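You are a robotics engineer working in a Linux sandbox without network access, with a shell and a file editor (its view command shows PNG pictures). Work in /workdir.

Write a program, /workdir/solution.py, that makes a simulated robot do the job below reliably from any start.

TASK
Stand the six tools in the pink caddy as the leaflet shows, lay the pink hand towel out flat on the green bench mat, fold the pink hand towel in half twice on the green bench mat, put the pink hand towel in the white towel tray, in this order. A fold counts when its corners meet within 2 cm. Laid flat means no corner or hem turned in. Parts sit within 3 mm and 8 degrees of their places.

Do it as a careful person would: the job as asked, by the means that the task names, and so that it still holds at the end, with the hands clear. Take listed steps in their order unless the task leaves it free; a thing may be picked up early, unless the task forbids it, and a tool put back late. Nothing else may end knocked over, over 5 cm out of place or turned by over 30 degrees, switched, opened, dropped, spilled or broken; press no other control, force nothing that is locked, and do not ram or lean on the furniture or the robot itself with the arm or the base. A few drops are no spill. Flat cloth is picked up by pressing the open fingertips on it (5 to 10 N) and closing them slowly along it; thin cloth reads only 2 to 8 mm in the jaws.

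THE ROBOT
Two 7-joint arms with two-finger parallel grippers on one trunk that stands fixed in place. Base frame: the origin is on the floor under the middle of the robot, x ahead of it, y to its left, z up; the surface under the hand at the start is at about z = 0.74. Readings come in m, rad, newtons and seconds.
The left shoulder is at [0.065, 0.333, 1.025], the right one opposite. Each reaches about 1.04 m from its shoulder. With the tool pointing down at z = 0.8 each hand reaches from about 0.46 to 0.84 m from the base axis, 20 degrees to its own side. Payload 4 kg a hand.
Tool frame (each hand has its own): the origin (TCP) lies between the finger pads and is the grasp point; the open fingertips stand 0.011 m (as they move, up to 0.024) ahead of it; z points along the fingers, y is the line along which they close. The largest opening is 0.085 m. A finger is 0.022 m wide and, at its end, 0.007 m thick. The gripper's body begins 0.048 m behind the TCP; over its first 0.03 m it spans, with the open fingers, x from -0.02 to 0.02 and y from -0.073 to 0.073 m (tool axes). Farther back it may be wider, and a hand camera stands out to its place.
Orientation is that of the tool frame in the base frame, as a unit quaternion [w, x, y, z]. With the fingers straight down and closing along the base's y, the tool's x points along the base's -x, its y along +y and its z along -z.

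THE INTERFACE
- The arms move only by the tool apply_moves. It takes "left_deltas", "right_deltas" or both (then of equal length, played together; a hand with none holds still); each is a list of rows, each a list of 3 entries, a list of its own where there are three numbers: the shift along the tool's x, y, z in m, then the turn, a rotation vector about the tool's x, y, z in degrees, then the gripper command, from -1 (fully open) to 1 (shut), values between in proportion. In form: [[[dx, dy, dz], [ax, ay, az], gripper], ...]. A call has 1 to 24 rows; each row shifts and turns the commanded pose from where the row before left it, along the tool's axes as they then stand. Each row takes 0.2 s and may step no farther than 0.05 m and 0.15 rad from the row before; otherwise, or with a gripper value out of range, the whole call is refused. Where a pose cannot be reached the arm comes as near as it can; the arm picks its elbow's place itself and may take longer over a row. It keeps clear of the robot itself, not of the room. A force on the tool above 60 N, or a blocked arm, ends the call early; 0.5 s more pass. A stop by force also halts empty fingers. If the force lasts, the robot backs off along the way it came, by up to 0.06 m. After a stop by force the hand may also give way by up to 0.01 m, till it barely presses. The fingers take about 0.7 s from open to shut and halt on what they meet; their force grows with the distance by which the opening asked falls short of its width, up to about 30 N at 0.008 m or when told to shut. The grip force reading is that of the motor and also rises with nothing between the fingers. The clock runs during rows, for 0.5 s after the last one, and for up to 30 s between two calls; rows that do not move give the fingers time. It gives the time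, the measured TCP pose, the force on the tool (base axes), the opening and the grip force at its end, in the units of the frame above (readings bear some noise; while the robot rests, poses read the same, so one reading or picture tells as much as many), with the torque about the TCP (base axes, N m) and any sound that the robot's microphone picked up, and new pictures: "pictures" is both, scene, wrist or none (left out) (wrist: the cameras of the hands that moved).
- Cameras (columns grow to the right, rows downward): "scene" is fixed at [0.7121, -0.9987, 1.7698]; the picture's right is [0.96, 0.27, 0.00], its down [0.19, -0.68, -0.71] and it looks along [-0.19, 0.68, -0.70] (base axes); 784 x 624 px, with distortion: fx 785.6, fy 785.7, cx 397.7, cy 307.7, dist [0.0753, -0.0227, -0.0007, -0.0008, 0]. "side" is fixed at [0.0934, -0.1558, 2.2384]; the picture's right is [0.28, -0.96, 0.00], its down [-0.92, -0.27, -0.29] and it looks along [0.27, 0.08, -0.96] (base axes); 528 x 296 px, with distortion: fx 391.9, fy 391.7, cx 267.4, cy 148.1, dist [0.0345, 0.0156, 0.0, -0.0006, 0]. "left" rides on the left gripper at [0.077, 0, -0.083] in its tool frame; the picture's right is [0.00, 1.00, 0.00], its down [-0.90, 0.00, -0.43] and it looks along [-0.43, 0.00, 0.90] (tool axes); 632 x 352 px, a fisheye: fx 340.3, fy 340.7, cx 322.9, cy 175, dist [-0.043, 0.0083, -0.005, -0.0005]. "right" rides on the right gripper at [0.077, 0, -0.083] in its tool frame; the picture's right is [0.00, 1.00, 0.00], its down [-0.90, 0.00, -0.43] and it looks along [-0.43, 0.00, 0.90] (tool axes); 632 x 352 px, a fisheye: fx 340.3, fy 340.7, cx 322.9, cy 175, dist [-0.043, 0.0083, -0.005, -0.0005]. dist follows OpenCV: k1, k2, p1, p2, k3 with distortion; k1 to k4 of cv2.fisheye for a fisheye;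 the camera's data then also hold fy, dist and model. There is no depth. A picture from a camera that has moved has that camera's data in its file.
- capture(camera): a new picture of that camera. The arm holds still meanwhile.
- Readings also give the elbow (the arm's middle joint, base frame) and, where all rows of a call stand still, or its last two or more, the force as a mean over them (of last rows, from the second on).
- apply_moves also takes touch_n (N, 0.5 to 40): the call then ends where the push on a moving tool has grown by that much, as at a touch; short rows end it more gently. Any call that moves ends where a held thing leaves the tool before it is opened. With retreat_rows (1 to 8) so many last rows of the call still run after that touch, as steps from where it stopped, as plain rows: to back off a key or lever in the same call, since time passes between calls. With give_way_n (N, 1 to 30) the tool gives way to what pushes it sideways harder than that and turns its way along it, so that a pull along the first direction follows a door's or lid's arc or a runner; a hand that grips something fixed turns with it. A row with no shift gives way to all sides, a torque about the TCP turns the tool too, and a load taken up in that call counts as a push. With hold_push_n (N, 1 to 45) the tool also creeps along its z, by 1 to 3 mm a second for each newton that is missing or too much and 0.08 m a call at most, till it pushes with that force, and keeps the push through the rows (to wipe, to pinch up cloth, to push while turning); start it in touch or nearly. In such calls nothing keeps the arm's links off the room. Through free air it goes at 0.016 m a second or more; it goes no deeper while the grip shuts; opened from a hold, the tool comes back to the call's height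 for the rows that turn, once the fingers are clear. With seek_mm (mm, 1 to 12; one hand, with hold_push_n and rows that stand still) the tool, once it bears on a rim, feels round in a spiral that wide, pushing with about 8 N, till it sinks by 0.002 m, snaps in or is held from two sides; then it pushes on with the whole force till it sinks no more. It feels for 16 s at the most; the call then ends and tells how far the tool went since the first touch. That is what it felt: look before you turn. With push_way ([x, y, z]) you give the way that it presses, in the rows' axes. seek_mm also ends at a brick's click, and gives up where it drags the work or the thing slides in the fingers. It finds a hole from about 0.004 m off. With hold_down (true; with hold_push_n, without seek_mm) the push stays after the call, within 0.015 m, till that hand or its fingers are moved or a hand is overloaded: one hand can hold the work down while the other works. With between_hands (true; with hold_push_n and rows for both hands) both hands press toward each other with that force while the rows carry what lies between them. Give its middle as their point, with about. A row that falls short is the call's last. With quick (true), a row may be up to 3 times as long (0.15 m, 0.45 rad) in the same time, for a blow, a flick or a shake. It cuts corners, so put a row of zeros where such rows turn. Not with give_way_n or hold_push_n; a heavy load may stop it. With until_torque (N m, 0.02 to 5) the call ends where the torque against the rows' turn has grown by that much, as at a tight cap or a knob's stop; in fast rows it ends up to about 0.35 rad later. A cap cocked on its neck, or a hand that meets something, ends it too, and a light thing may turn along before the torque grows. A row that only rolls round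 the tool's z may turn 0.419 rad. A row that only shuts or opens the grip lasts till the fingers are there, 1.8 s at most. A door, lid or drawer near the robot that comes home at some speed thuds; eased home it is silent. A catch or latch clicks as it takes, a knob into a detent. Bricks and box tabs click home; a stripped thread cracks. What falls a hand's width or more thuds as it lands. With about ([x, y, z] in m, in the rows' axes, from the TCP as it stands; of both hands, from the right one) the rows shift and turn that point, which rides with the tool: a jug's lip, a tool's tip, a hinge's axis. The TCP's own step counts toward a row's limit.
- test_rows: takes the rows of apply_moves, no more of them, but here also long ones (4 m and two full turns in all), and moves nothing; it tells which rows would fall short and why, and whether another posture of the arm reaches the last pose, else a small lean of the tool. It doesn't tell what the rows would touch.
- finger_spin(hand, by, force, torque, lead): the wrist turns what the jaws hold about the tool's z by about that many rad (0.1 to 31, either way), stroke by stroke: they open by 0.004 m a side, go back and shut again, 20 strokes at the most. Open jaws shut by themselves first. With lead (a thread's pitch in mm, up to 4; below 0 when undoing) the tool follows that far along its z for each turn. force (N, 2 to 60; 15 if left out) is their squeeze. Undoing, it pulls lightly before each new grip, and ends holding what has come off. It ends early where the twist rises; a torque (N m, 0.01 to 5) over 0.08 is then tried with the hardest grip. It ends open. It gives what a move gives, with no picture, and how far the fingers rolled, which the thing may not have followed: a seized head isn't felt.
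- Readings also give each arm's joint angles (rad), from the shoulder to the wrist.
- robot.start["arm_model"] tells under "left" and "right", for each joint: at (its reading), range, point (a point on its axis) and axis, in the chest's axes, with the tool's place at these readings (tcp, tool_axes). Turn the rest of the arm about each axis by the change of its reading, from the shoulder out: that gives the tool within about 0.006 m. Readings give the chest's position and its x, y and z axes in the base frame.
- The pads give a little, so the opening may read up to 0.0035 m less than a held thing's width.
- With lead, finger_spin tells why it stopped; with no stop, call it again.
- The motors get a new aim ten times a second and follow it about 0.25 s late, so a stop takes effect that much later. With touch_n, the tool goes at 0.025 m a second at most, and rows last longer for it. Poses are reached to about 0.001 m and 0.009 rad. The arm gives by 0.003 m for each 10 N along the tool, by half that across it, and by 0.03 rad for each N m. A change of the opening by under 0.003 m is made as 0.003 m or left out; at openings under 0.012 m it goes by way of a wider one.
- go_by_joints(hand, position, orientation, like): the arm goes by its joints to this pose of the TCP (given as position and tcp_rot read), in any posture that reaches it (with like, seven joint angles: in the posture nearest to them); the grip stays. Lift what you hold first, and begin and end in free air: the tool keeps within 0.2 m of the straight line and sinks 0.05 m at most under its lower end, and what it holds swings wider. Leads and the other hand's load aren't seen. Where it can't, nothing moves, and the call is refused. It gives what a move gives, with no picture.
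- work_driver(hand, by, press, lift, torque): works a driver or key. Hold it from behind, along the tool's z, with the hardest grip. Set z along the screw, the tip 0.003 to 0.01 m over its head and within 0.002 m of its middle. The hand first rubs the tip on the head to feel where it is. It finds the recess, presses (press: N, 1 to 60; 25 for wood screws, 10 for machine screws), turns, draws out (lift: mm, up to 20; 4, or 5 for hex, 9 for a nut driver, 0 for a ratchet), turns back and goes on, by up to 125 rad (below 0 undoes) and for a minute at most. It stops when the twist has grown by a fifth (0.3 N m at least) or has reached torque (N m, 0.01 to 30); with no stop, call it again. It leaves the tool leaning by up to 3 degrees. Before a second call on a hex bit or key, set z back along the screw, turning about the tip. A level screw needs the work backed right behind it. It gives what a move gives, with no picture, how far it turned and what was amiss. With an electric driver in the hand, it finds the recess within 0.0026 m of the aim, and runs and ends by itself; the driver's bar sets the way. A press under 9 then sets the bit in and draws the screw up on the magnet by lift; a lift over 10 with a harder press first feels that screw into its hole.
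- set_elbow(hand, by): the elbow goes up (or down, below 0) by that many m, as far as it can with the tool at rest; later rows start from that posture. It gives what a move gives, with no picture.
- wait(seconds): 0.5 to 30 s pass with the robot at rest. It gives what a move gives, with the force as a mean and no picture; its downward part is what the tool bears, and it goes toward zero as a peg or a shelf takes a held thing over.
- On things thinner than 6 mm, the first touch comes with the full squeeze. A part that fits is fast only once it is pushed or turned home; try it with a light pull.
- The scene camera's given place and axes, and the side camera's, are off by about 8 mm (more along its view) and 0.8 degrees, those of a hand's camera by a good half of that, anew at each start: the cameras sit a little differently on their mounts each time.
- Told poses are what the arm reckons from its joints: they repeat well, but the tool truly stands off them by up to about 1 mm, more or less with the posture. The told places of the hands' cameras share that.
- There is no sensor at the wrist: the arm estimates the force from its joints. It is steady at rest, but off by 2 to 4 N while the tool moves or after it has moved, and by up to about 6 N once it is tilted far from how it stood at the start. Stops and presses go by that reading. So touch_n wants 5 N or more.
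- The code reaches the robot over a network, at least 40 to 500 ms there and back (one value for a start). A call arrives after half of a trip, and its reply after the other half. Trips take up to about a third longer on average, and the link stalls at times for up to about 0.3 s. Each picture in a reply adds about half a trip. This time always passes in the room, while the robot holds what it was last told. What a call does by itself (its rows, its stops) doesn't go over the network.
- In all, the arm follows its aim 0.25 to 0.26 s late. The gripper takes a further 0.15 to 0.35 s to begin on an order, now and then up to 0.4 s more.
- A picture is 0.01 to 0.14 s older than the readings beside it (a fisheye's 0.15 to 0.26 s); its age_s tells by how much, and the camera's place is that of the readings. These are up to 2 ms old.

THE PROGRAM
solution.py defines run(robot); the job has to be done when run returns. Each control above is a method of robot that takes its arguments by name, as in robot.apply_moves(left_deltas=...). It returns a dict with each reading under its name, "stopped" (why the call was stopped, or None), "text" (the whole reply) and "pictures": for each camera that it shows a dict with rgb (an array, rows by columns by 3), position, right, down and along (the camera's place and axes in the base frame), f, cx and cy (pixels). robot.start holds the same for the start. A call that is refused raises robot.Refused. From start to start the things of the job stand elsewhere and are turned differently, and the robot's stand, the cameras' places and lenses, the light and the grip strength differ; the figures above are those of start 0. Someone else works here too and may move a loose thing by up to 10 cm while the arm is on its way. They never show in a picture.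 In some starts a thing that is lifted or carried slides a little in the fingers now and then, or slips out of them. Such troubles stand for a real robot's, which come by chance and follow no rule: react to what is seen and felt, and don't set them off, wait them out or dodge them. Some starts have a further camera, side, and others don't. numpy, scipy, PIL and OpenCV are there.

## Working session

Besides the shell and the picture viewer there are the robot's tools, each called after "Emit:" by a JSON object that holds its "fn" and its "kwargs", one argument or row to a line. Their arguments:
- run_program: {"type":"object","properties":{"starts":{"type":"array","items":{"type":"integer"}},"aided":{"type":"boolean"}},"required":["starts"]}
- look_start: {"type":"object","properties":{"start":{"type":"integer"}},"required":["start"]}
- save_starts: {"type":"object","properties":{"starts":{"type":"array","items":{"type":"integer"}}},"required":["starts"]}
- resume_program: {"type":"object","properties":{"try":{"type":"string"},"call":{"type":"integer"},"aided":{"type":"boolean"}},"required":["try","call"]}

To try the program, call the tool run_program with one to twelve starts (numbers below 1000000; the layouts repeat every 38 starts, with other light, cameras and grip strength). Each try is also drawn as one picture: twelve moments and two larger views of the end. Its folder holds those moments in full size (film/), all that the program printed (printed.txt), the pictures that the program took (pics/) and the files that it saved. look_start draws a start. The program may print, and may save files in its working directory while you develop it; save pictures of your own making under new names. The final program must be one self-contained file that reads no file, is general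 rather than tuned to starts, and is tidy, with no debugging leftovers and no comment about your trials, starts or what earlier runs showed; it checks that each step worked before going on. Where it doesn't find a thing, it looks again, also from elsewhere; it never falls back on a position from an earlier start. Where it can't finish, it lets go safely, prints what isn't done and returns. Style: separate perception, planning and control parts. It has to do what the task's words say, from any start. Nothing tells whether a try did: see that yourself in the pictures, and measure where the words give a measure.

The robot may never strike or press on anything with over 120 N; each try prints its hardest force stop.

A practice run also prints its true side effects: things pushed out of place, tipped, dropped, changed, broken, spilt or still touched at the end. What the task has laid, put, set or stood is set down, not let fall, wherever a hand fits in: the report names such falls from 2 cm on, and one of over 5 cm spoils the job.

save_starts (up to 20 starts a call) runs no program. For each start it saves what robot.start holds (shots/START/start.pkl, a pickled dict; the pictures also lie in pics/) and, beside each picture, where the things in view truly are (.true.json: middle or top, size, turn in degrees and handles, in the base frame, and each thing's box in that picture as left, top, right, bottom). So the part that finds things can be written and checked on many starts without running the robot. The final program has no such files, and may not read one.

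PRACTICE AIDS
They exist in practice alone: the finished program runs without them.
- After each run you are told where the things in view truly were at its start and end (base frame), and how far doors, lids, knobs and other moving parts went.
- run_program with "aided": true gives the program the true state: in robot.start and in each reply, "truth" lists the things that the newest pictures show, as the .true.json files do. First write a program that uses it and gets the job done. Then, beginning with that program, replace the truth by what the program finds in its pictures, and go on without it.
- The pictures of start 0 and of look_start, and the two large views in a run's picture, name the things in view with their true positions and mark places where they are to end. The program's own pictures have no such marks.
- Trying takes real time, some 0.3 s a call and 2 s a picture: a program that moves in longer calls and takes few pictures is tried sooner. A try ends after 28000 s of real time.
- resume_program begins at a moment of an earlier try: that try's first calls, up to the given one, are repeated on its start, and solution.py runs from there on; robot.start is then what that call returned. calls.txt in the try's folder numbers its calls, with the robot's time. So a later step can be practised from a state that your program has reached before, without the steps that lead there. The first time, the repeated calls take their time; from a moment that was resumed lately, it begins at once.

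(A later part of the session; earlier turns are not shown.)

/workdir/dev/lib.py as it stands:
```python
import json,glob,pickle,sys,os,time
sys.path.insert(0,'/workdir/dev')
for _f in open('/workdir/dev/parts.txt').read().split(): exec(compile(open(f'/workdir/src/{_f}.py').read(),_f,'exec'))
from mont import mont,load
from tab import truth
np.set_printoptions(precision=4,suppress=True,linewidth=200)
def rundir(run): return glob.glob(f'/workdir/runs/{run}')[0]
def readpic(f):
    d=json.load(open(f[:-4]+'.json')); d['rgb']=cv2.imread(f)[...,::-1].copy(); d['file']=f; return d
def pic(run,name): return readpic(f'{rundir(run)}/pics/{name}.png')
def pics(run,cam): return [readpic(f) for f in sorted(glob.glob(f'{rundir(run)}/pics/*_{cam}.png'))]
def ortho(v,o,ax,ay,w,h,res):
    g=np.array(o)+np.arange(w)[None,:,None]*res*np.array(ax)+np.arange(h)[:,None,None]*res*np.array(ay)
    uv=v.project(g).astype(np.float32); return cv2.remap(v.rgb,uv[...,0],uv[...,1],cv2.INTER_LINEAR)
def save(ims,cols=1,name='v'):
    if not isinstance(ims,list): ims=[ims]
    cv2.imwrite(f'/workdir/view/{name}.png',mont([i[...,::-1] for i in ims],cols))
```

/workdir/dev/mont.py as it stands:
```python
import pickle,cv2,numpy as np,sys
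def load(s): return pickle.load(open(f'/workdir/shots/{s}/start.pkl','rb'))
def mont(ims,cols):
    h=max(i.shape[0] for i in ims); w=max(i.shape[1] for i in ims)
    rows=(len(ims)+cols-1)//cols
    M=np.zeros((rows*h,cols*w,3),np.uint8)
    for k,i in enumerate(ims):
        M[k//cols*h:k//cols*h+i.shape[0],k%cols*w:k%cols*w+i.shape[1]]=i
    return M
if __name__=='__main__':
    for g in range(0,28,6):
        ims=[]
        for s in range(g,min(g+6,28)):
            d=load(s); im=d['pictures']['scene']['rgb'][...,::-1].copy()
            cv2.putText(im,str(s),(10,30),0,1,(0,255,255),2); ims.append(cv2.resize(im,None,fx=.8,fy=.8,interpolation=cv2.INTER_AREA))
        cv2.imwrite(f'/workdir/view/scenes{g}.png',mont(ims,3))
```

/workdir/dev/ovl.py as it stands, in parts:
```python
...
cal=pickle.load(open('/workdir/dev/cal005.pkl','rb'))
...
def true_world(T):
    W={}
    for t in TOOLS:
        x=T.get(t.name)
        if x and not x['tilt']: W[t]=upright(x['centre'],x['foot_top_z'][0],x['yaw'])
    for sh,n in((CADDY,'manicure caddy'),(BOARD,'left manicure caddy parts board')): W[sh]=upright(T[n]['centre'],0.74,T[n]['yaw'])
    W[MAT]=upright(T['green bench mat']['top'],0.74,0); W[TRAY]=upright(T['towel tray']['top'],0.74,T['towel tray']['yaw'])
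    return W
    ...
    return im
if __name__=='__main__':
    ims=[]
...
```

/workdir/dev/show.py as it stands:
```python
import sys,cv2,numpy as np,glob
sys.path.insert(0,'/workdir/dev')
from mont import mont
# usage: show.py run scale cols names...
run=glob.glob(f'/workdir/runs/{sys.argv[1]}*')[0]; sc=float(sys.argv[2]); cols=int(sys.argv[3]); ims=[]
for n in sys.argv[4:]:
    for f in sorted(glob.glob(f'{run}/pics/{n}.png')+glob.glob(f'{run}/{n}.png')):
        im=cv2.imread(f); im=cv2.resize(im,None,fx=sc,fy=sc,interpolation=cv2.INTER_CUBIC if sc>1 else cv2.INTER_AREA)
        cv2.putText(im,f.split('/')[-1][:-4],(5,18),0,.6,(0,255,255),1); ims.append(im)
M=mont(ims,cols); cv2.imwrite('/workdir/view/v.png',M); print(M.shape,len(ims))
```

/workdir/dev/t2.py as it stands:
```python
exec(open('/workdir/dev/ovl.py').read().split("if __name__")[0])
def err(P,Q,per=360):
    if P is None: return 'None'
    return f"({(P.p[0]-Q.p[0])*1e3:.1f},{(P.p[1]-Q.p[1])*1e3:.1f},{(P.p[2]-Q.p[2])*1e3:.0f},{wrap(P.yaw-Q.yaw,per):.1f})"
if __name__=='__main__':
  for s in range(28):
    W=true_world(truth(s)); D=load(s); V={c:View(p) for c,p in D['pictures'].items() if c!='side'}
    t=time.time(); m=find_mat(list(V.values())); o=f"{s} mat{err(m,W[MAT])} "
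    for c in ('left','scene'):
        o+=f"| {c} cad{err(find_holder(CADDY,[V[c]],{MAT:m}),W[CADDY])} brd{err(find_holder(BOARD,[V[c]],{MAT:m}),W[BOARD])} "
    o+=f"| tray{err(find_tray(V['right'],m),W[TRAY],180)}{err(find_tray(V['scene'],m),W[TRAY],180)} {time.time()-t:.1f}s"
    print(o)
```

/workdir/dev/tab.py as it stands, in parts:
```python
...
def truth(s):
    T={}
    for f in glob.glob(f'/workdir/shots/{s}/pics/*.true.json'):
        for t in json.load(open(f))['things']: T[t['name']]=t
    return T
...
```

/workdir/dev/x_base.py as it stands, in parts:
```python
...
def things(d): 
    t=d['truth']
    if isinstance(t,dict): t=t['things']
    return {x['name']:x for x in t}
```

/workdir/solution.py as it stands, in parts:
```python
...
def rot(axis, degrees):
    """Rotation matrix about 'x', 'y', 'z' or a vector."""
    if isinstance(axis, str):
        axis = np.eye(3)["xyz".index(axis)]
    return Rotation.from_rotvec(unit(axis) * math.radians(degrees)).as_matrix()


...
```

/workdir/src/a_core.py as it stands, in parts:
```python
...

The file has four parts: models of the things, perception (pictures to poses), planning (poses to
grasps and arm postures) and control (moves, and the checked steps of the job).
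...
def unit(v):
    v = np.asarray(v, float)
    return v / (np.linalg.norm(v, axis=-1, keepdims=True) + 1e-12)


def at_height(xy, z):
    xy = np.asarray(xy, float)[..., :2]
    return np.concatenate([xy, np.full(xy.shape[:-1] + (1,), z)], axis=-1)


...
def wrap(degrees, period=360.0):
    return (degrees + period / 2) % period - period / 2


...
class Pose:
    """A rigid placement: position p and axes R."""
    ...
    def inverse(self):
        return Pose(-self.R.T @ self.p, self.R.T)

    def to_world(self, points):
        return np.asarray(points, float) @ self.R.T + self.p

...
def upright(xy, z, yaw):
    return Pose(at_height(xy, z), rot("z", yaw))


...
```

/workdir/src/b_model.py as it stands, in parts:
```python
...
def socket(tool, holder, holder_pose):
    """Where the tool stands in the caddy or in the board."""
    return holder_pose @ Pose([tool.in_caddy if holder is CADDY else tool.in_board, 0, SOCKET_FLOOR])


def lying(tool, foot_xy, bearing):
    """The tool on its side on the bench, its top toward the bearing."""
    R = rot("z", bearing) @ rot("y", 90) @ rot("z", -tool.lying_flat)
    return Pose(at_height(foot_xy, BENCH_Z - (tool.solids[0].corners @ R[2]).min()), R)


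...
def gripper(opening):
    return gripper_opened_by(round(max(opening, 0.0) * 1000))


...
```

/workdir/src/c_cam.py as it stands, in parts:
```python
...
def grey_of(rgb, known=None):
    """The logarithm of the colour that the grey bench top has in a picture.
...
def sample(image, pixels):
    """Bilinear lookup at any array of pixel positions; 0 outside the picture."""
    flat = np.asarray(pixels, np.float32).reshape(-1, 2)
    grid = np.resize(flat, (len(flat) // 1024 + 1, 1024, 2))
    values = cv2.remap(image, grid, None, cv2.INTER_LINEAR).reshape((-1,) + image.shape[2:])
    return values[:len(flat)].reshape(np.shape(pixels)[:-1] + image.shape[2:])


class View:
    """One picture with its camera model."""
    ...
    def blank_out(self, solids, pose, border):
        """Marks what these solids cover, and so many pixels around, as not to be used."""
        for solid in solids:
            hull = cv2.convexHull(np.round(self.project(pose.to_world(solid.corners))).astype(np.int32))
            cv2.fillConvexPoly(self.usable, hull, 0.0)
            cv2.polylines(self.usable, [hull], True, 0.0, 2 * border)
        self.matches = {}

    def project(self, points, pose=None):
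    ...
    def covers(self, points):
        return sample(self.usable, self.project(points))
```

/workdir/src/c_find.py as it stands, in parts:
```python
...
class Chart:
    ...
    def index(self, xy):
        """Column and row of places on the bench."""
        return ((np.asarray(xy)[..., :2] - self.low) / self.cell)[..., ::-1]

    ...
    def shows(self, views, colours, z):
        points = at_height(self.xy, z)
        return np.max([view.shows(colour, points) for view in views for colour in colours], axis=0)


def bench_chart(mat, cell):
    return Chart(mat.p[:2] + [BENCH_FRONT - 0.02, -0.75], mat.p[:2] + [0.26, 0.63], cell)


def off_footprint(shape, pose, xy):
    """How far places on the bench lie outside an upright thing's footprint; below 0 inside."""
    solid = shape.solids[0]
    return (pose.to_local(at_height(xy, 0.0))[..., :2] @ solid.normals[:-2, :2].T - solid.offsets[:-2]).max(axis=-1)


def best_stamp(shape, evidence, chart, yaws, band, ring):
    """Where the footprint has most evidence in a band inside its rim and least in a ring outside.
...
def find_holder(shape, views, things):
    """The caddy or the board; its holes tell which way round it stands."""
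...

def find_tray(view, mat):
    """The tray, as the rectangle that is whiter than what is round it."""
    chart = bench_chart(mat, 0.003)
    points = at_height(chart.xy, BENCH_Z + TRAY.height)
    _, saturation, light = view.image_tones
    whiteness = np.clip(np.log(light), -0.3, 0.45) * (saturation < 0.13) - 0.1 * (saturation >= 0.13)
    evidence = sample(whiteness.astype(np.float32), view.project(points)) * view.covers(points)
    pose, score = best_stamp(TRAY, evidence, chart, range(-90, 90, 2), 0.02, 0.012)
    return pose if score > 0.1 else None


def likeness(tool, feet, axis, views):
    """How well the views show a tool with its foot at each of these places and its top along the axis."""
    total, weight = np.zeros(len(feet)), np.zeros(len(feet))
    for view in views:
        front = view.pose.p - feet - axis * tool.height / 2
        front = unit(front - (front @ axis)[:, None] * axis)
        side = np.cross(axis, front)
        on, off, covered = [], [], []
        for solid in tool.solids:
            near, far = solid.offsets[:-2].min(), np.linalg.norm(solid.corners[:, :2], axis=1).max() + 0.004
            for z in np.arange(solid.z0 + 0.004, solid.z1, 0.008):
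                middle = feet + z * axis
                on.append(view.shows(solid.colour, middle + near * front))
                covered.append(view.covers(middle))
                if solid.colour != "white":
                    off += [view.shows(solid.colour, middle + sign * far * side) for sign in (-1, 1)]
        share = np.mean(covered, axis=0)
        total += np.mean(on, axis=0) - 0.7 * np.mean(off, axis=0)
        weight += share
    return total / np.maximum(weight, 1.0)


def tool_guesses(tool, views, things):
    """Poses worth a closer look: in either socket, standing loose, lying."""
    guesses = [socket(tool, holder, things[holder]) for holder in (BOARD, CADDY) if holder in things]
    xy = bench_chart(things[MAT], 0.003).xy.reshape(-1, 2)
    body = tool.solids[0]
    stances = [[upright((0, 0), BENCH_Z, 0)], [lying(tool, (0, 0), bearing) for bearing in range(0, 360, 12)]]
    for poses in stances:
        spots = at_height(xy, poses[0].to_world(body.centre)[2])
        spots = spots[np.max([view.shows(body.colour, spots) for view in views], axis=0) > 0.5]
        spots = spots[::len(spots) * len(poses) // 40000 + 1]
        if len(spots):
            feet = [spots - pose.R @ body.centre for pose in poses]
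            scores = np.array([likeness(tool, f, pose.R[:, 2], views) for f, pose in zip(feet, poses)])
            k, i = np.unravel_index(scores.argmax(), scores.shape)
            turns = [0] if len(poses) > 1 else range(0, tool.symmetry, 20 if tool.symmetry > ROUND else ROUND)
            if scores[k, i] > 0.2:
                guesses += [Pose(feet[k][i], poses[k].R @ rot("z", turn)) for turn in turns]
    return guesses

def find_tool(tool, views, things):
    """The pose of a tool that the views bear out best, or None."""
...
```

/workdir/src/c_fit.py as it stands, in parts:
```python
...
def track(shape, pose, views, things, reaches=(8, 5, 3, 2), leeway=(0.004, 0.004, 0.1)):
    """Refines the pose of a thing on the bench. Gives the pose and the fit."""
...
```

```bash
cd /workdir; cat > dev/t1.py <<'E'
exec(open('/workdir/dev/ovl.py').read().split("if __name__")[0])
ims=[]
for s in (0,2,6,14,20,21,23,24,25,26,27,9):
    W=true_world(truth(s)); v=View(load(s)['pictures']['right']); m=W[TRAY].p
    im=ortho(v,m+[0.19,0.19,0.03],[0,-1,0],[-1,0,0],380,380,0.001); cv2.putText(im,str(s),(5,18),0,.6,(255,255,0),2); ims.append(im)
save(ims,4)
E
python3 dev/t1.py
```

```text
(no output)
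```

View /workdir/view/v.png

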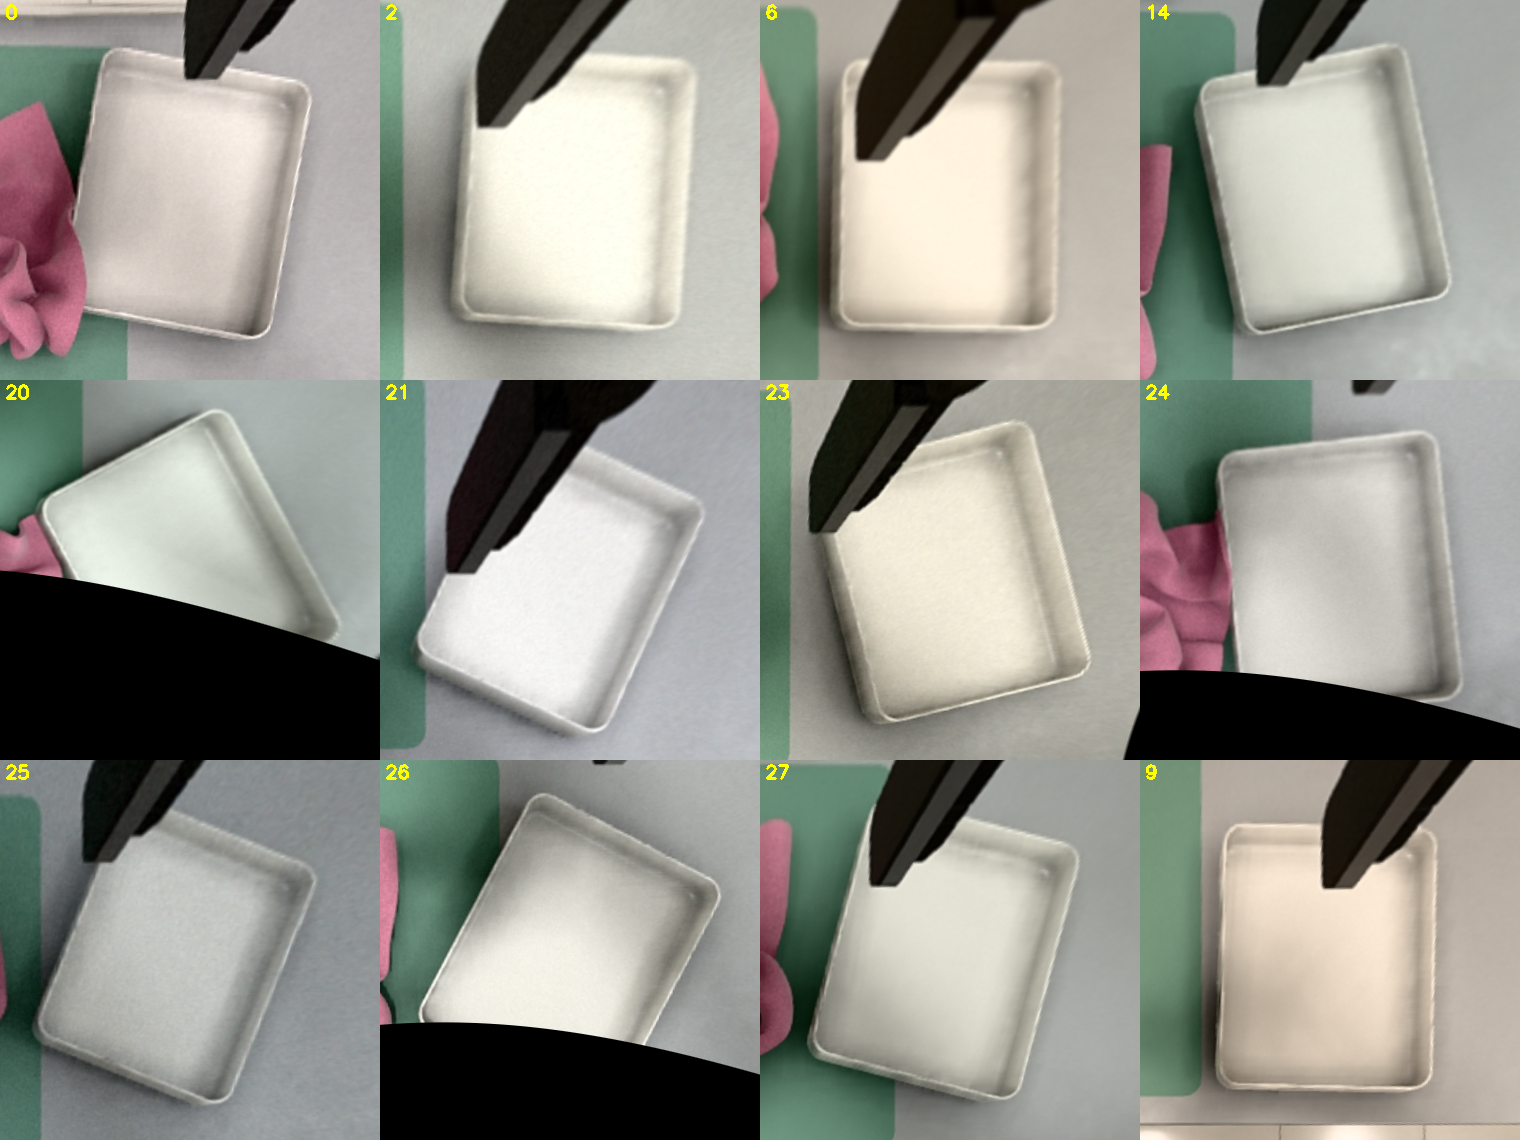

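```bash
cd /workdir; python3 - <<'E'
s=open('src/c_find.py').read()
a=s.index('def find_tray'); b=s.index('def likeness')
s=s[:a]+'''def find_tray(view, mat):
    """The tray, by the thin bright line of its rim."""
    chart = bench_chart(mat, 0.0025)
    _, saturation, light = view.image_tones
    ridge = cv2.morphologyEx(np.log(light), cv2.MORPH_TOPHAT, np.ones((7, 7), np.uint8))
    ridge = np.minimum(ridge / 0.1, 1.0) * (saturation < 0.15) * (light > 0.7) * view.usable
    evidence = sample(ridge.astype(np.float32), view.project(at_height(chart.xy, BENCH_Z + TRAY.height)))
    pose, score = best_stamp(TRAY, evidence, chart, np.arange(-90, 90, 1.5), 0.004, 0.012)
    print(f"{score:.2f}", end=" ")
    return pose if score > 0.15 else None


'''+s[b:]
open('src/c_find.py','w').write(s)
E
cat > dev/t1.py <<'E'
exec(open('/workdir/dev/t2.py').read().split("if __name__")[0])
for s in range(28):
    W=true_world(truth(s)); D=load(s); V={c:View(p) for c,p in D['pictures'].items()}; t=time.time()
    print(s,*[err(find_tray(V[c],W[MAT]),W[TRAY],180) for c in('right','scene','left')],f"{time.time()-t:.1f}s")
for s in (0,1,5,7):
    W=true_world(truth(s)); PP=pics(f'005_start{s}','left')[:7]; g=grey_of(PP[0]['rgb']); V=[View(p,cal[s][:6],g) for p in PP]
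    for v in V: v.blank_out(gripper(.085).solids[:6],v.told@Pose([0.077,0,-0.083],np.array([[0,1,0],[-.9026,0,-.4305],[-.4305,0,.9026]]).T).inverse(),6)
    for idx in([4,5,6],[5,6],[5],[4],[6]):
        t=time.time(); vs=[V[i] for i in idx]; th={MAT:W[MAT],CADDY:W[CADDY]}; th[BOARD]=find_holder(BOARD,vs,th); o=f"{s} {idx} brd{err(th[BOARD],W[BOARD])}"
        for tool in TOOLS:
            P=find_tool(tool,vs,th); o+=f" {tool.name.split()[-1]}{err(P,W[tool],tool.symmetry)}{'LIE' if P and P.R[2,2]<.9 else ''}"
            if P: th[tool]=P
        print(o,f"{time.time()-t:.1f}s")
E
python3 dev/t1.py
```

```text
Traceback (most recent call last):
  File "/workdir/dev/t1.py", line 1, in <module>
    exec(open('/workdir/dev/t2.py').read().split("if __name__")[0])
    ~~~~^^^^^^^^^^^^^^^^^^^^^^^^^^^^^^^^^^^^^^^^^^^^^^^^^^^^^^^^^^^
  File "<string>", line 1
    exec(open('/workdir/dev/ovl.py').read().split("
                                                  ^
SyntaxError: unterminated string literal (detected at line 1)
```

```bash
cd /workdir; python3 - <<'E'
s=open('dev/ovl.py').read().split("if __name__")[0]
s+='''
def err(P,Q,per=360):
    if P is None: return 'None'
    return f"({(P.p[0]-Q.p[0])*1e3:.1f},{(P.p[1]-Q.p[1])*1e3:.1f},{(P.p[2]-Q.p[2])*1e3:.0f},{wrap(P.yaw-Q.yaw,per):.1f})"
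'''
open('dev/L.py','w').write(s)
E
sed -i "1s/.*/exec(open('\/workdir\/dev\/L.py').read())/" dev/t1.py; python3 dev/t1.py
```

```text
0.55 0.70 0.13 0 (-4.5,5.0,0,-0.5) (-2.0,12.5,0,1.0) None 4.3s
0.47 0.69 0.16 1 (-1.5,5.0,0,-1.0) (1.0,-10.0,0,0.5) (16.0,-47.5,0,89.0) 4.4s
0.37 0.64 0.31 2 (-1.0,-4.5,0,1.0) (4.0,-7.0,0,-0.5) (-3.5,-12.0,0,-2.0) 4.7s
0.49 0.39 0.15 3 (-1.0,1.0,0,1.0) (-43.5,-14.0,0,1.0) None 4.7s
0.43 0.76 0.12 4 (-4.5,-4.5,0,-1.0) (0.5,5.5,0,-1.0) None 4.5s
0.41 0.59 0.35 5 (-5.0,-0.0,0,1.0) (17.5,-7.5,0,-0.5) (-15.0,12.5,0,-0.5) 4.5s
0.51 0.70 0.24 6 (-6.0,0.0,0,-0.5) (6.5,-15.0,0,1.0) (6.5,-5.0,0,-0.5) 4.3s
0.29 0.58 0.25 7 (-6.5,-10.0,0,-1.0) (6.0,-7.5,0,0.5) (13.5,-10.0,0,-1.0) 5.0s
0.53 0.65 0.14 8 (-2.0,2.0,0,0.5) (13.0,-5.5,0,0.5) None 4.3s
0.57 0.67 0.32 9 (-6.0,1.5,0,-0.5) (-3.5,-3.5,0,-0.5) (19.0,26.5,0,89.5) 4.5s
0.40 0.55 0.13 10 (0.5,15.0,0,-1.0) (5.5,7.5,0,0.5) None 4.3s
0.46 0.65 0.14 11 (8.5,11.0,0,0.5) (3.5,11.0,0,0.5) None 4.5s
0.43 0.57 0.09 12 (1.0,-5.0,0,0.5) (21.0,22.5,0,0.5) None 3.9s
0.37 0.67 0.17 13 (-5.5,5.0,0,0.5) (-3.0,-2.5,0,0.5) (12.0,30.0,0,-89.5) 3.7s
0.47 0.58 0.08 14 (2.0,4.5,0,-1.5) (-8.0,-0.5,0,0.0) None 3.8s
0.48 0.70 0.16 15 (-2.5,-5.5,0,-0.5) (-15.0,9.5,0,1.0) (20.0,-5.5,0,-89.0) 4.1s
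0.45 0.42 0.11 16 (-2.0,-3.5,0,0.0) (-4.5,16.5,0,0.0) None 4.3s
0.31 0.53 0.17 17 (-4.0,-1.5,0,-0.5) (-4.0,1.0,0,-0.5) (171.0,506.0,0,-72.5) 3.9s
0.35 0.69 0.28 18 (-0.5,11.0,0,0.5) (-13.0,-9.0,0,0.5) (-3.0,31.0,0,0.5) 4.6s
0.37 0.70 0.16 19 (0.5,2.5,0,-0.0) (-9.5,-7.5,0,-0.0) (10.5,-10.0,0,90.0) 4.6s
0.34 0.59 0.08 20 (0.0,-1.5,0,0.5) (10.0,-1.5,0,-1.0) None 4.5s
0.33 0.69 0.11 21 (-8.0,11.5,0,1.0) (-0.5,-1.0,0,-0.5) None 4.5s
0.34 0.63 0.07 22 (-2.5,2.5,0,1.0) (-15.0,-5.0,0,-0.5) None 4.1s
0.49 0.39 0.19 23 (-1.5,-7.0,0,-0.5) (-9.0,18.0,0,-0.5) (-21.5,78.0,0,-12.5) 3.8s
0.33 0.58 0.11 24 (-2.0,-13.0,0,0.0) (0.5,-0.5,0,0.0) None 3.9s
0.36 0.66 0.10 25 (-1.5,17.0,0,-0.5) (-1.5,-13.0,0,-0.5) None 3.7s
0.50 0.50 0.17 26 (-4.0,1.5,0,-0.5) (-34.0,-6.0,0,-0.5) (1.0,-6.0,0,1.0) 4.0s
0.56 0.71 0.26 27 (0.0,6.0,0,-1.0) (0.0,-14.0,0,-1.0) (2.5,1.0,0,-1.0) 4.3s
0 [4, 5, 6] brd(-0.5,1.4,0,-0.4) bottle(0.0,0.5,0,-0.4) block(-0.1,0.3,0,-0.5) brush(-0.4,0.9,0,7.9) file(-0.6,0.7,0,-0.5) stick(-0.5,1.2,0,-0.2) pen(-2.8,1.0,0,-0.5) 6.4s
0 [5, 6] brd(-0.4,1.5,0,-0.4) bottle(0.2,0.5,0,-0.4) block(-0.1,0.3,0,-0.5) brush(0.1,1.3,0,2.4) file(-0.6,0.7,0,-0.4) stick(-0.6,1.2,0,-0.3) pen(-1.9,1.1,0,-0.4) 3.3s
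0 [5] brd(0.1,1.3,0,-0.2) bottle(0.4,0.6,0,-0.2) block(0.4,0.6,0,-0.3) brush(1.1,1.1,0,3.4) file(-0.5,0.8,0,-0.2) stick(-0.3,1.1,0,-0.2) pen(-2.4,1.2,0,-0.2) 1.6s
0 [4] brd(-0.5,0.9,0,-0.3) bottle(-0.0,0.4,0,-0.3) block(-0.1,0.4,0,-0.5) brush(-1.4,1.7,0,13.2) file(-0.7,1.4,0,-0.5) stickNone pen(-2.9,2.2,0,-0.3) 1.7s
0 [6] brd(-0.7,1.6,0,-0.4) bottle(0.1,0.4,0,-0.4) block(-0.4,0.6,0,-0.5) brushNone file(-0.4,0.6,0,-0.4) stick(-1.1,0.8,0,-0.3) pen(-1.7,1.3,0,-0.5) 1.8s
1 [4, 5, 6] brd(-0.3,-1.1,0,-0.0) bottle(-0.2,-1.0,0,-1.0) block(0.0,-0.0,0,-0.4) brush(0.4,-0.2,0,-9.4) file(0.1,-0.8,0,0.1) stick(-0.3,-0.5,0,0.1) pen(-2.0,-0.5,0,-0.1) 5.6s
1 [5, 6] brd(-0.4,-1.1,0,-0.1) bottle(-0.2,-1.5,0,-1.0) block(0.0,-0.0,0,-0.3) brush(0.7,-0.4,0,2.2) file(-0.0,-0.8,0,-0.1) stick(-0.2,-0.4,0,-0.0) pen(-1.4,-0.4,0,-0.1) 3.8s
1 [5] brd(-0.1,-1.2,0,-0.0) bottle(-0.5,-2.1,0,-1.0) block(0.2,-0.1,0,-1.2) brush(0.9,-0.5,0,6.2) file(-0.7,-1.2,0,-0.0) stick(0.1,-0.6,0,-0.2) pen(-2.2,-0.3,0,-0.1) 2.0s
1 [4] brd(-0.2,-1.1,0,-0.0) bottleNone block(0.0,-0.2,0,-0.0) brush(0.3,-0.1,0,-9.0) file(0.2,-0.5,0,0.3) stickNone pen(-2.1,-0.8,0,-0.1) 1.5s
1 [6] brd(-0.6,-1.0,0,-0.0) bottle(-14.7,11.4,13,11.9)LIE block(-0.2,-0.1,0,-0.0) brushNone file(-0.1,-0.8,0,-0.1) stick(-0.6,-0.3,0,0.1) pen(-0.8,-0.2,0,-0.1) 1.9s
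5 [4, 5, 6] brd(0.2,-0.8,0,-0.3) bottle(0.6,0.5,0,1.0) block(-0.0,-0.1,0,-0.1) brush(-0.1,-0.5,0,-0.3) file(0.8,-0.4,0,-0.2) stick(0.5,-0.2,0,-0.2) pen(-1.6,-0.1,0,-0.4) 5.8s
5 [5, 6] brd(0.1,-0.7,0,-0.3) bottle(0.6,0.6,0,1.0) block(-0.1,-0.1,0,0.1) brush(-0.2,-0.5,0,-0.3) file(0.9,-0.4,0,-0.3) stick(0.4,-0.2,0,-0.1) pen(-0.8,-0.1,0,-0.3) 3.4s
5 [5] brd(0.7,-0.5,0,-0.4) bottle(8.5,-17.7,13,-2.8)LIE block(-17.5,-5.4,0,-10.2) brush(1.4,-1.0,0,-0.4) file(0.4,-0.7,0,-0.4) stick(1.1,-0.4,0,-0.5) pen(-1.5,0.0,0,-0.4) 1.7s
5 [4] brd(0.1,-1.2,0,-0.3) bottleNone block(0.0,-0.1,0,0.2) brush(0.4,-1.0,0,-0.3) file(0.7,-0.3,0,-0.2) stickNone pen(-1.7,-0.9,0,-0.3) 1.4s
5 [6] brd(-0.1,-0.9,0,-0.3) bottle(0.2,0.1,0,1.0) block(-0.1,-0.2,0,-0.4) brush(-0.1,-0.5,0,-0.3) file(1.1,-0.5,0,-0.3) stick(0.2,-0.0,0,-0.1) pen(-0.7,-0.0,0,-0.3) 1.4s
7 [4, 5, 6] brd(0.5,1.4,0,0.3) bottle(0.7,1.4,0,0.0) block(1.1,0.9,0,1.0) brush(-159.2,-206.9,10,-7.2)LIE file(1.2,2.0,0,0.4) stick(0.0,2.4,0,0.4) pen(-1.4,2.0,0,0.3) 5.5s
7 [5, 6] brd(0.4,1.6,0,0.4) bottle(-9.0,1.9,0,-0.0) block(-13.1,-7.2,0,30.6) brush(-182.2,-224.8,0,22.2) file(1.2,2.0,0,0.4) stick(0.0,2.4,0,0.4) pen(-1.3,2.1,0,0.4) 3.7s
7 [5] brd(0.6,1.6,0,0.4) bottle(-9.0,1.9,0,-0.0) block(-13.1,-7.2,0,30.6) brush(-182.2,-224.8,0,22.2) file(0.4,1.5,0,0.4) stick(0.2,2.3,0,0.3) pen(-1.4,2.1,0,0.3) 2.0s
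7 [4] brd(0.6,1.1,0,0.3) bottle(1.0,0.7,0,-0.0) block(-2.4,5.0,0,-8.6) brush(0.2,1.3,0,8.5) file(1.2,0.7,0,0.3) stickNone pen(-1.5,2.5,0,0.3) 1.6s
7 [6] brd(7.4,2.1,0,4.7) bottleNone blockNone brushNone file(11.1,-0.7,0,4.6) stick(0.1,2.3,0,4.6) pen(2.6,4.1,0,4.7) 1.5s
```

```bash
cd /workdir; python3 dev/show.py 005_start7 1.2 2 '01[58]_left' '021_left' '000_left'
```

```text
(844, 1516, 3) 4
```

View /workdir/view/v.png

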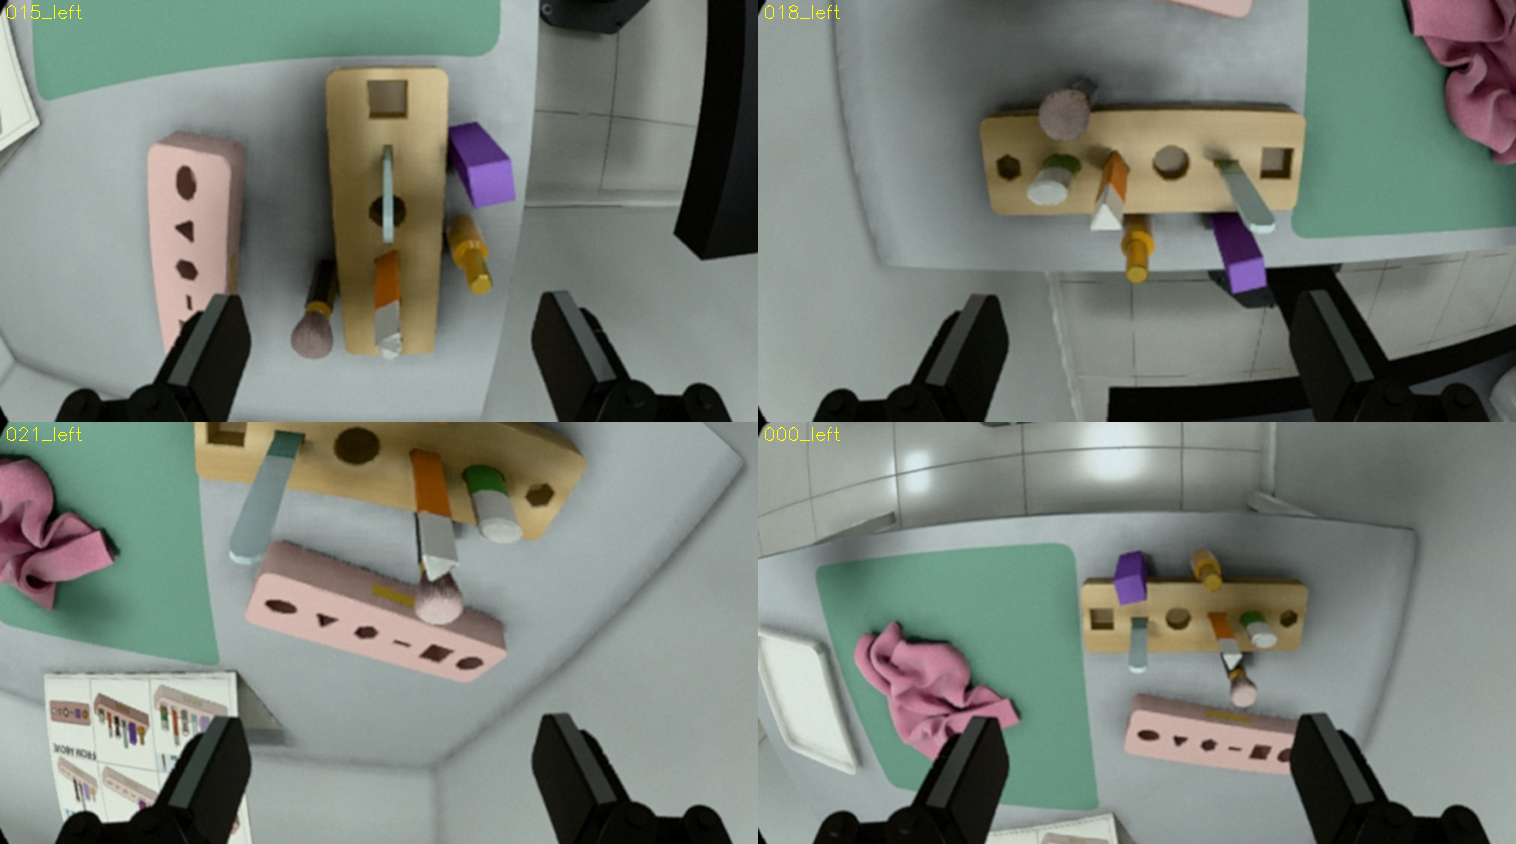

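```bash
cd /workdir; python3 - <<'E'
s=open('src/c_find.py').read()
s=s.replace('''    print(f"{score:.2f}", end=" ")
    return pose if score > 0.15 else None''','''    return pose if score > 0.25 else None''')
a=s.index('def likeness')
s=s[:a]+'''def likeness(tool, feet, axis, views):
    """How well the views show a tool with its foot at each of these places and its top along the axis."""
    score = {solid.colour: np.zeros(len(feet)) for solid in tool.solids}
    count = {solid.colour: np.zeros(len(feet)) for solid in tool.solids}
    for view in views:
        front = view.pose.p - feet - axis * tool.height / 2
        front = unit(front - (front @ axis)[:, None] * axis)
        side = np.cross(axis, front)
        for solid in tool.solids:
            near, far = solid.offsets[:-2].min(), np.linalg.norm(solid.corners[:, :2], axis=1).max() + 0.004
            probes = [(feet + z * axis + near * front, [feet + z * axis + sign * far * side for sign in (-1, 1)], 1)
                      for z in np.arange(solid.z0 + 0.004, solid.z1, 0.008)]
            if solid is tool.solids[-1]:
                top = feet + tool.height * axis
                probes.append((top, [top - far * front + 0.003 * axis], 3))
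            for inside, outside, weight in probes:
                beside = 0 if solid.colour == "white" else np.mean([view.shows(solid.colour, p) for p in outside], axis=0)
                score[solid.colour] += weight * view.shows(solid.colour, inside) * (1 - 0.7 * beside)
                count[solid.colour] += weight * view.covers(inside)
    shares = [score[colour] / (count[colour] + 1) for colour in score]
    return (np.mean(shares, axis=0) + np.min(shares, axis=0)) / 2


def tool_guesses(tool, views, things):
    """Poses worth a closer look: in either socket, standing loose, lying."""
    guesses = [socket(tool, holder, things[holder]) for holder in (BOARD, CADDY) if holder in things]
    xy = bench_chart(things[MAT], 0.003).xy.reshape(-1, 2)
    key = [solid for solid in tool.solids if solid.colour != "white"][-1]
    stances = [[upright((0, 0), BENCH_Z, 0)], [lying(tool, (0, 0), bearing) for bearing in range(0, 360, 12)]]
    for poses in stances:
        spots = at_height(xy, poses[0].to_world(key.centre)[2])
        spots = spots[np.mean([view.shows(key.colour, spots) for view in views], axis=0) > 0.55 - 0.1 * min(len(views), 3)]
        spots = spots[::len(spots) * len(poses) // 20000 + 1]
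        if len(spots):
            feet = [spots - pose.R @ key.centre for pose in poses]
            scores = np.array([likeness(tool, f, pose.R[:, 2], views) for f, pose in zip(feet, poses)])
            k, i = np.unravel_index(scores.argmax(), scores.shape)
            turns = [0] if len(poses) > 1 else range(0, tool.symmetry, 20 if tool.symmetry > ROUND else ROUND)
            if scores[k, i] > 0.2:
                guesses += [Pose(feet[k][i], poses[k].R @ rot("z", turn)) for turn in turns]
    return guesses


def stands(pose):
    return pose.R[2, 2] > 0.9


def find_tool(tool, views, things):
    """The pose of a tool that the views bear out best, or None."""
    best, most = None, 0.0
    for guess in tool_guesses(tool, views, things):
        in_socket = stands(guess) and guess.p[2] > BENCH_Z + SOCKET_FLOOR / 2
        pose, fit = track(tool, guess, views, things, leeway=(0.001, 0.001, 0.01) if in_socket else (0.005, 0.005, 0.2))
        if in_socket:
            possible = np.linalg.norm(pose.p - guess.p) < 0.005
        else:
            possible = not stands(pose) or all(off_footprint(holder, things[holder], pose.p) > 0
                                               for holder in (BOARD, CADDY) if holder in things)
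        colours = likeness(tool, pose.p[None], pose.R[:, 2], views)[0]
        score = colours * fit.share * math.sqrt(fit.met)
        if possible and fit.met >= 20 and fit.share > 0.25 and colours > 0.2 and score > most:
            best, most = pose, score
    return best
'''
open('src/c_find.py','w').write(s)
s=open('dev/t1.py').read()
a=s.index('for s in range(28)'); b=s.index('for s in (0,1,5,7)')
open('dev/t1.py','w').write(s[:a]+s[b:])
E
python3 dev/t1.py
```

```text
0 [4, 5, 6] brd(-0.5,1.4,0,-0.4) bottle(0.0,0.5,0,-0.4) block(-0.1,0.3,0,-0.5) brush(-0.3,0.9,0,6.5) file(-0.6,0.7,0,-0.5) stick(-0.5,1.2,0,-0.2) pen(-2.8,1.0,0,-0.5) 5.6s
0 [5, 6] brd(-0.4,1.5,0,-0.4) bottle(0.2,0.5,0,-0.4) block(-0.1,0.3,0,-0.5) brush(0.1,1.3,0,2.4) file(-0.6,0.7,0,-0.4) stick(-0.6,1.2,0,-0.3) pen(-1.9,1.1,0,-0.4) 4.1s
0 [5] brd(0.1,1.3,0,-0.2) bottle(0.4,0.6,0,-0.2) block(0.4,0.6,0,-0.3) brush(1.1,1.1,0,3.4) file(-0.5,0.8,0,-0.2) stick(-0.3,1.1,0,-0.2) pen(-2.4,1.2,0,-0.2) 2.1s
0 [4] brd(-0.5,0.9,0,-0.3) bottle(-0.0,0.4,0,-0.3) block(-0.1,0.4,0,-0.5) brush(0.3,2.0,0,-6.7) file(-0.7,1.4,0,-0.5) stick(-0.4,0.7,0,-0.3) pen(-2.9,2.2,0,-0.3) 2.0s
0 [6] brd(-0.7,1.6,0,-0.4) bottle(0.1,0.4,0,-0.4) block(-0.4,0.6,0,-0.5) brushNone file(-0.4,0.6,0,-0.4) stick(-1.1,0.8,0,-0.3) pen(-1.7,1.3,0,-0.5) 2.0s
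1 [4, 5, 6] brd(-0.3,-1.1,0,-0.0) bottle(-0.2,-1.0,0,-1.0) block(0.0,-0.0,0,-0.4) brush(0.6,-0.1,0,-18.7) file(0.1,-0.8,0,0.1) stick(-0.3,-0.5,0,0.1) pen(-2.0,-0.5,0,-0.1) 5.9s
1 [5, 6] brd(-0.4,-1.1,0,-0.1) bottle(-0.1,-1.5,0,-1.0) block(0.0,-0.0,0,-0.3) brush(0.7,-0.4,0,1.6) file(-0.0,-0.8,0,-0.1) stick(-0.2,-0.4,0,-0.0) pen(-1.4,-0.4,0,-0.1) 4.2s
1 [5] brd(-0.1,-1.2,0,-0.0) bottle(-0.2,-1.7,0,-1.0) block(0.2,-0.2,0,-1.0) brush(0.9,-0.5,0,6.2) file(-0.7,-1.2,0,-0.0) stick(0.1,-0.6,0,-0.2) pen(-2.2,-0.3,0,-0.1) 2.4s
1 [4] brd(-0.2,-1.1,0,-0.0) bottleNone block(0.0,-0.2,0,-0.0) brush(0.3,-0.1,0,-9.0) file(0.2,-0.5,0,0.3) stick(-0.4,-0.7,0,-0.0) pen(-2.1,-0.8,0,-0.1) 2.1s
1 [6] brd(-0.6,-1.0,0,-0.0) bottle(-0.4,-1.1,0,-1.0) block(-0.2,-0.1,0,-0.0) brushNone file(-0.1,-0.8,0,-0.1) stick(-0.6,-0.3,0,0.1) pen(-0.8,-0.2,0,-0.1) 2.3s
5 [4, 5, 6] brd(0.2,-0.8,0,-0.3) bottle(0.7,0.5,0,1.0) block(-0.0,-0.1,0,-0.1) brush(-0.1,-0.5,0,-0.3) file(0.8,-0.4,0,-0.2) stick(0.5,-0.2,0,-0.2) pen(-1.6,-0.1,0,-0.4) 7.1s
5 [5, 6] brd(0.1,-0.7,0,-0.3) bottle(0.6,0.6,0,1.0) block(-0.1,-0.1,0,0.1) brush(-0.2,-0.5,0,-0.3) file(0.9,-0.4,0,-0.3) stick(0.4,-0.2,0,-0.1) pen(-0.8,-0.1,0,-0.3) 4.6s
5 [5] brd(0.7,-0.5,0,-0.4) bottle(1.3,-0.7,0,1.0) block(-0.0,-0.1,0,0.5) brush(1.4,-1.0,0,-0.4) file(0.4,-0.7,0,-0.4) stick(1.1,-0.4,0,-0.5) pen(-1.5,0.0,0,-0.4) 2.4s
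5 [4] brd(0.1,-1.2,0,-0.3) bottle(-6.0,148.1,13,7.2)LIE block(0.1,-0.1,0,0.3) brush(0.4,-1.0,0,-0.3) file(0.7,-0.3,0,-0.2) stick(0.5,-0.8,0,-0.4) pen(-1.7,-0.9,0,-0.3) 2.1s
5 [6] brd(-0.1,-0.9,0,-0.3) bottle(0.2,0.0,0,1.0) block(-0.1,-0.2,0,-0.4) brush(-0.1,-0.5,0,-0.3) file(1.1,-0.5,0,-0.3) stick(0.2,-0.0,0,-0.1) pen(-0.7,-0.0,0,-0.3) 2.5s
7 [4, 5, 6] brd(0.5,1.4,0,0.3) bottle(0.7,1.4,0,0.0) block(1.1,0.9,0,1.0) brush(0.2,1.8,0,5.0) file(1.2,2.0,0,0.4) stick(0.0,2.4,0,0.4) pen(-1.4,2.0,0,0.3) 7.2s
7 [5, 6] brd(0.4,1.6,0,0.4) bottle(1.3,1.6,0,0.0) block(-5.1,-2.0,0,-2.1) brushNone file(1.2,2.0,0,0.4) stick(0.0,2.4,0,0.4) pen(-1.3,2.1,0,0.4) 4.1s
7 [5] brd(0.6,1.6,0,0.4) bottle(1.3,1.6,0,0.0) block(-5.1,-2.0,0,-2.1) brushNone file(0.4,1.5,0,0.4) stick(0.2,2.3,0,0.3) pen(-1.4,2.1,0,0.3) 2.4s
7 [4] brd(0.6,1.1,0,0.3) bottle(1.0,0.6,0,-0.0) block(1.0,1.0,0,0.5) brush(0.2,1.3,0,8.5) file(1.2,0.7,0,0.3) stick(0.0,1.6,0,0.3) pen(-1.5,2.5,0,0.3) 2.1s
7 [6] brd(7.4,2.1,0,4.7) bottleNone blockNone brushNone file(11.1,-0.7,0,4.6) stick(0.1,2.3,0,4.6) pen(2.6,4.1,0,4.7) 1.8s
```

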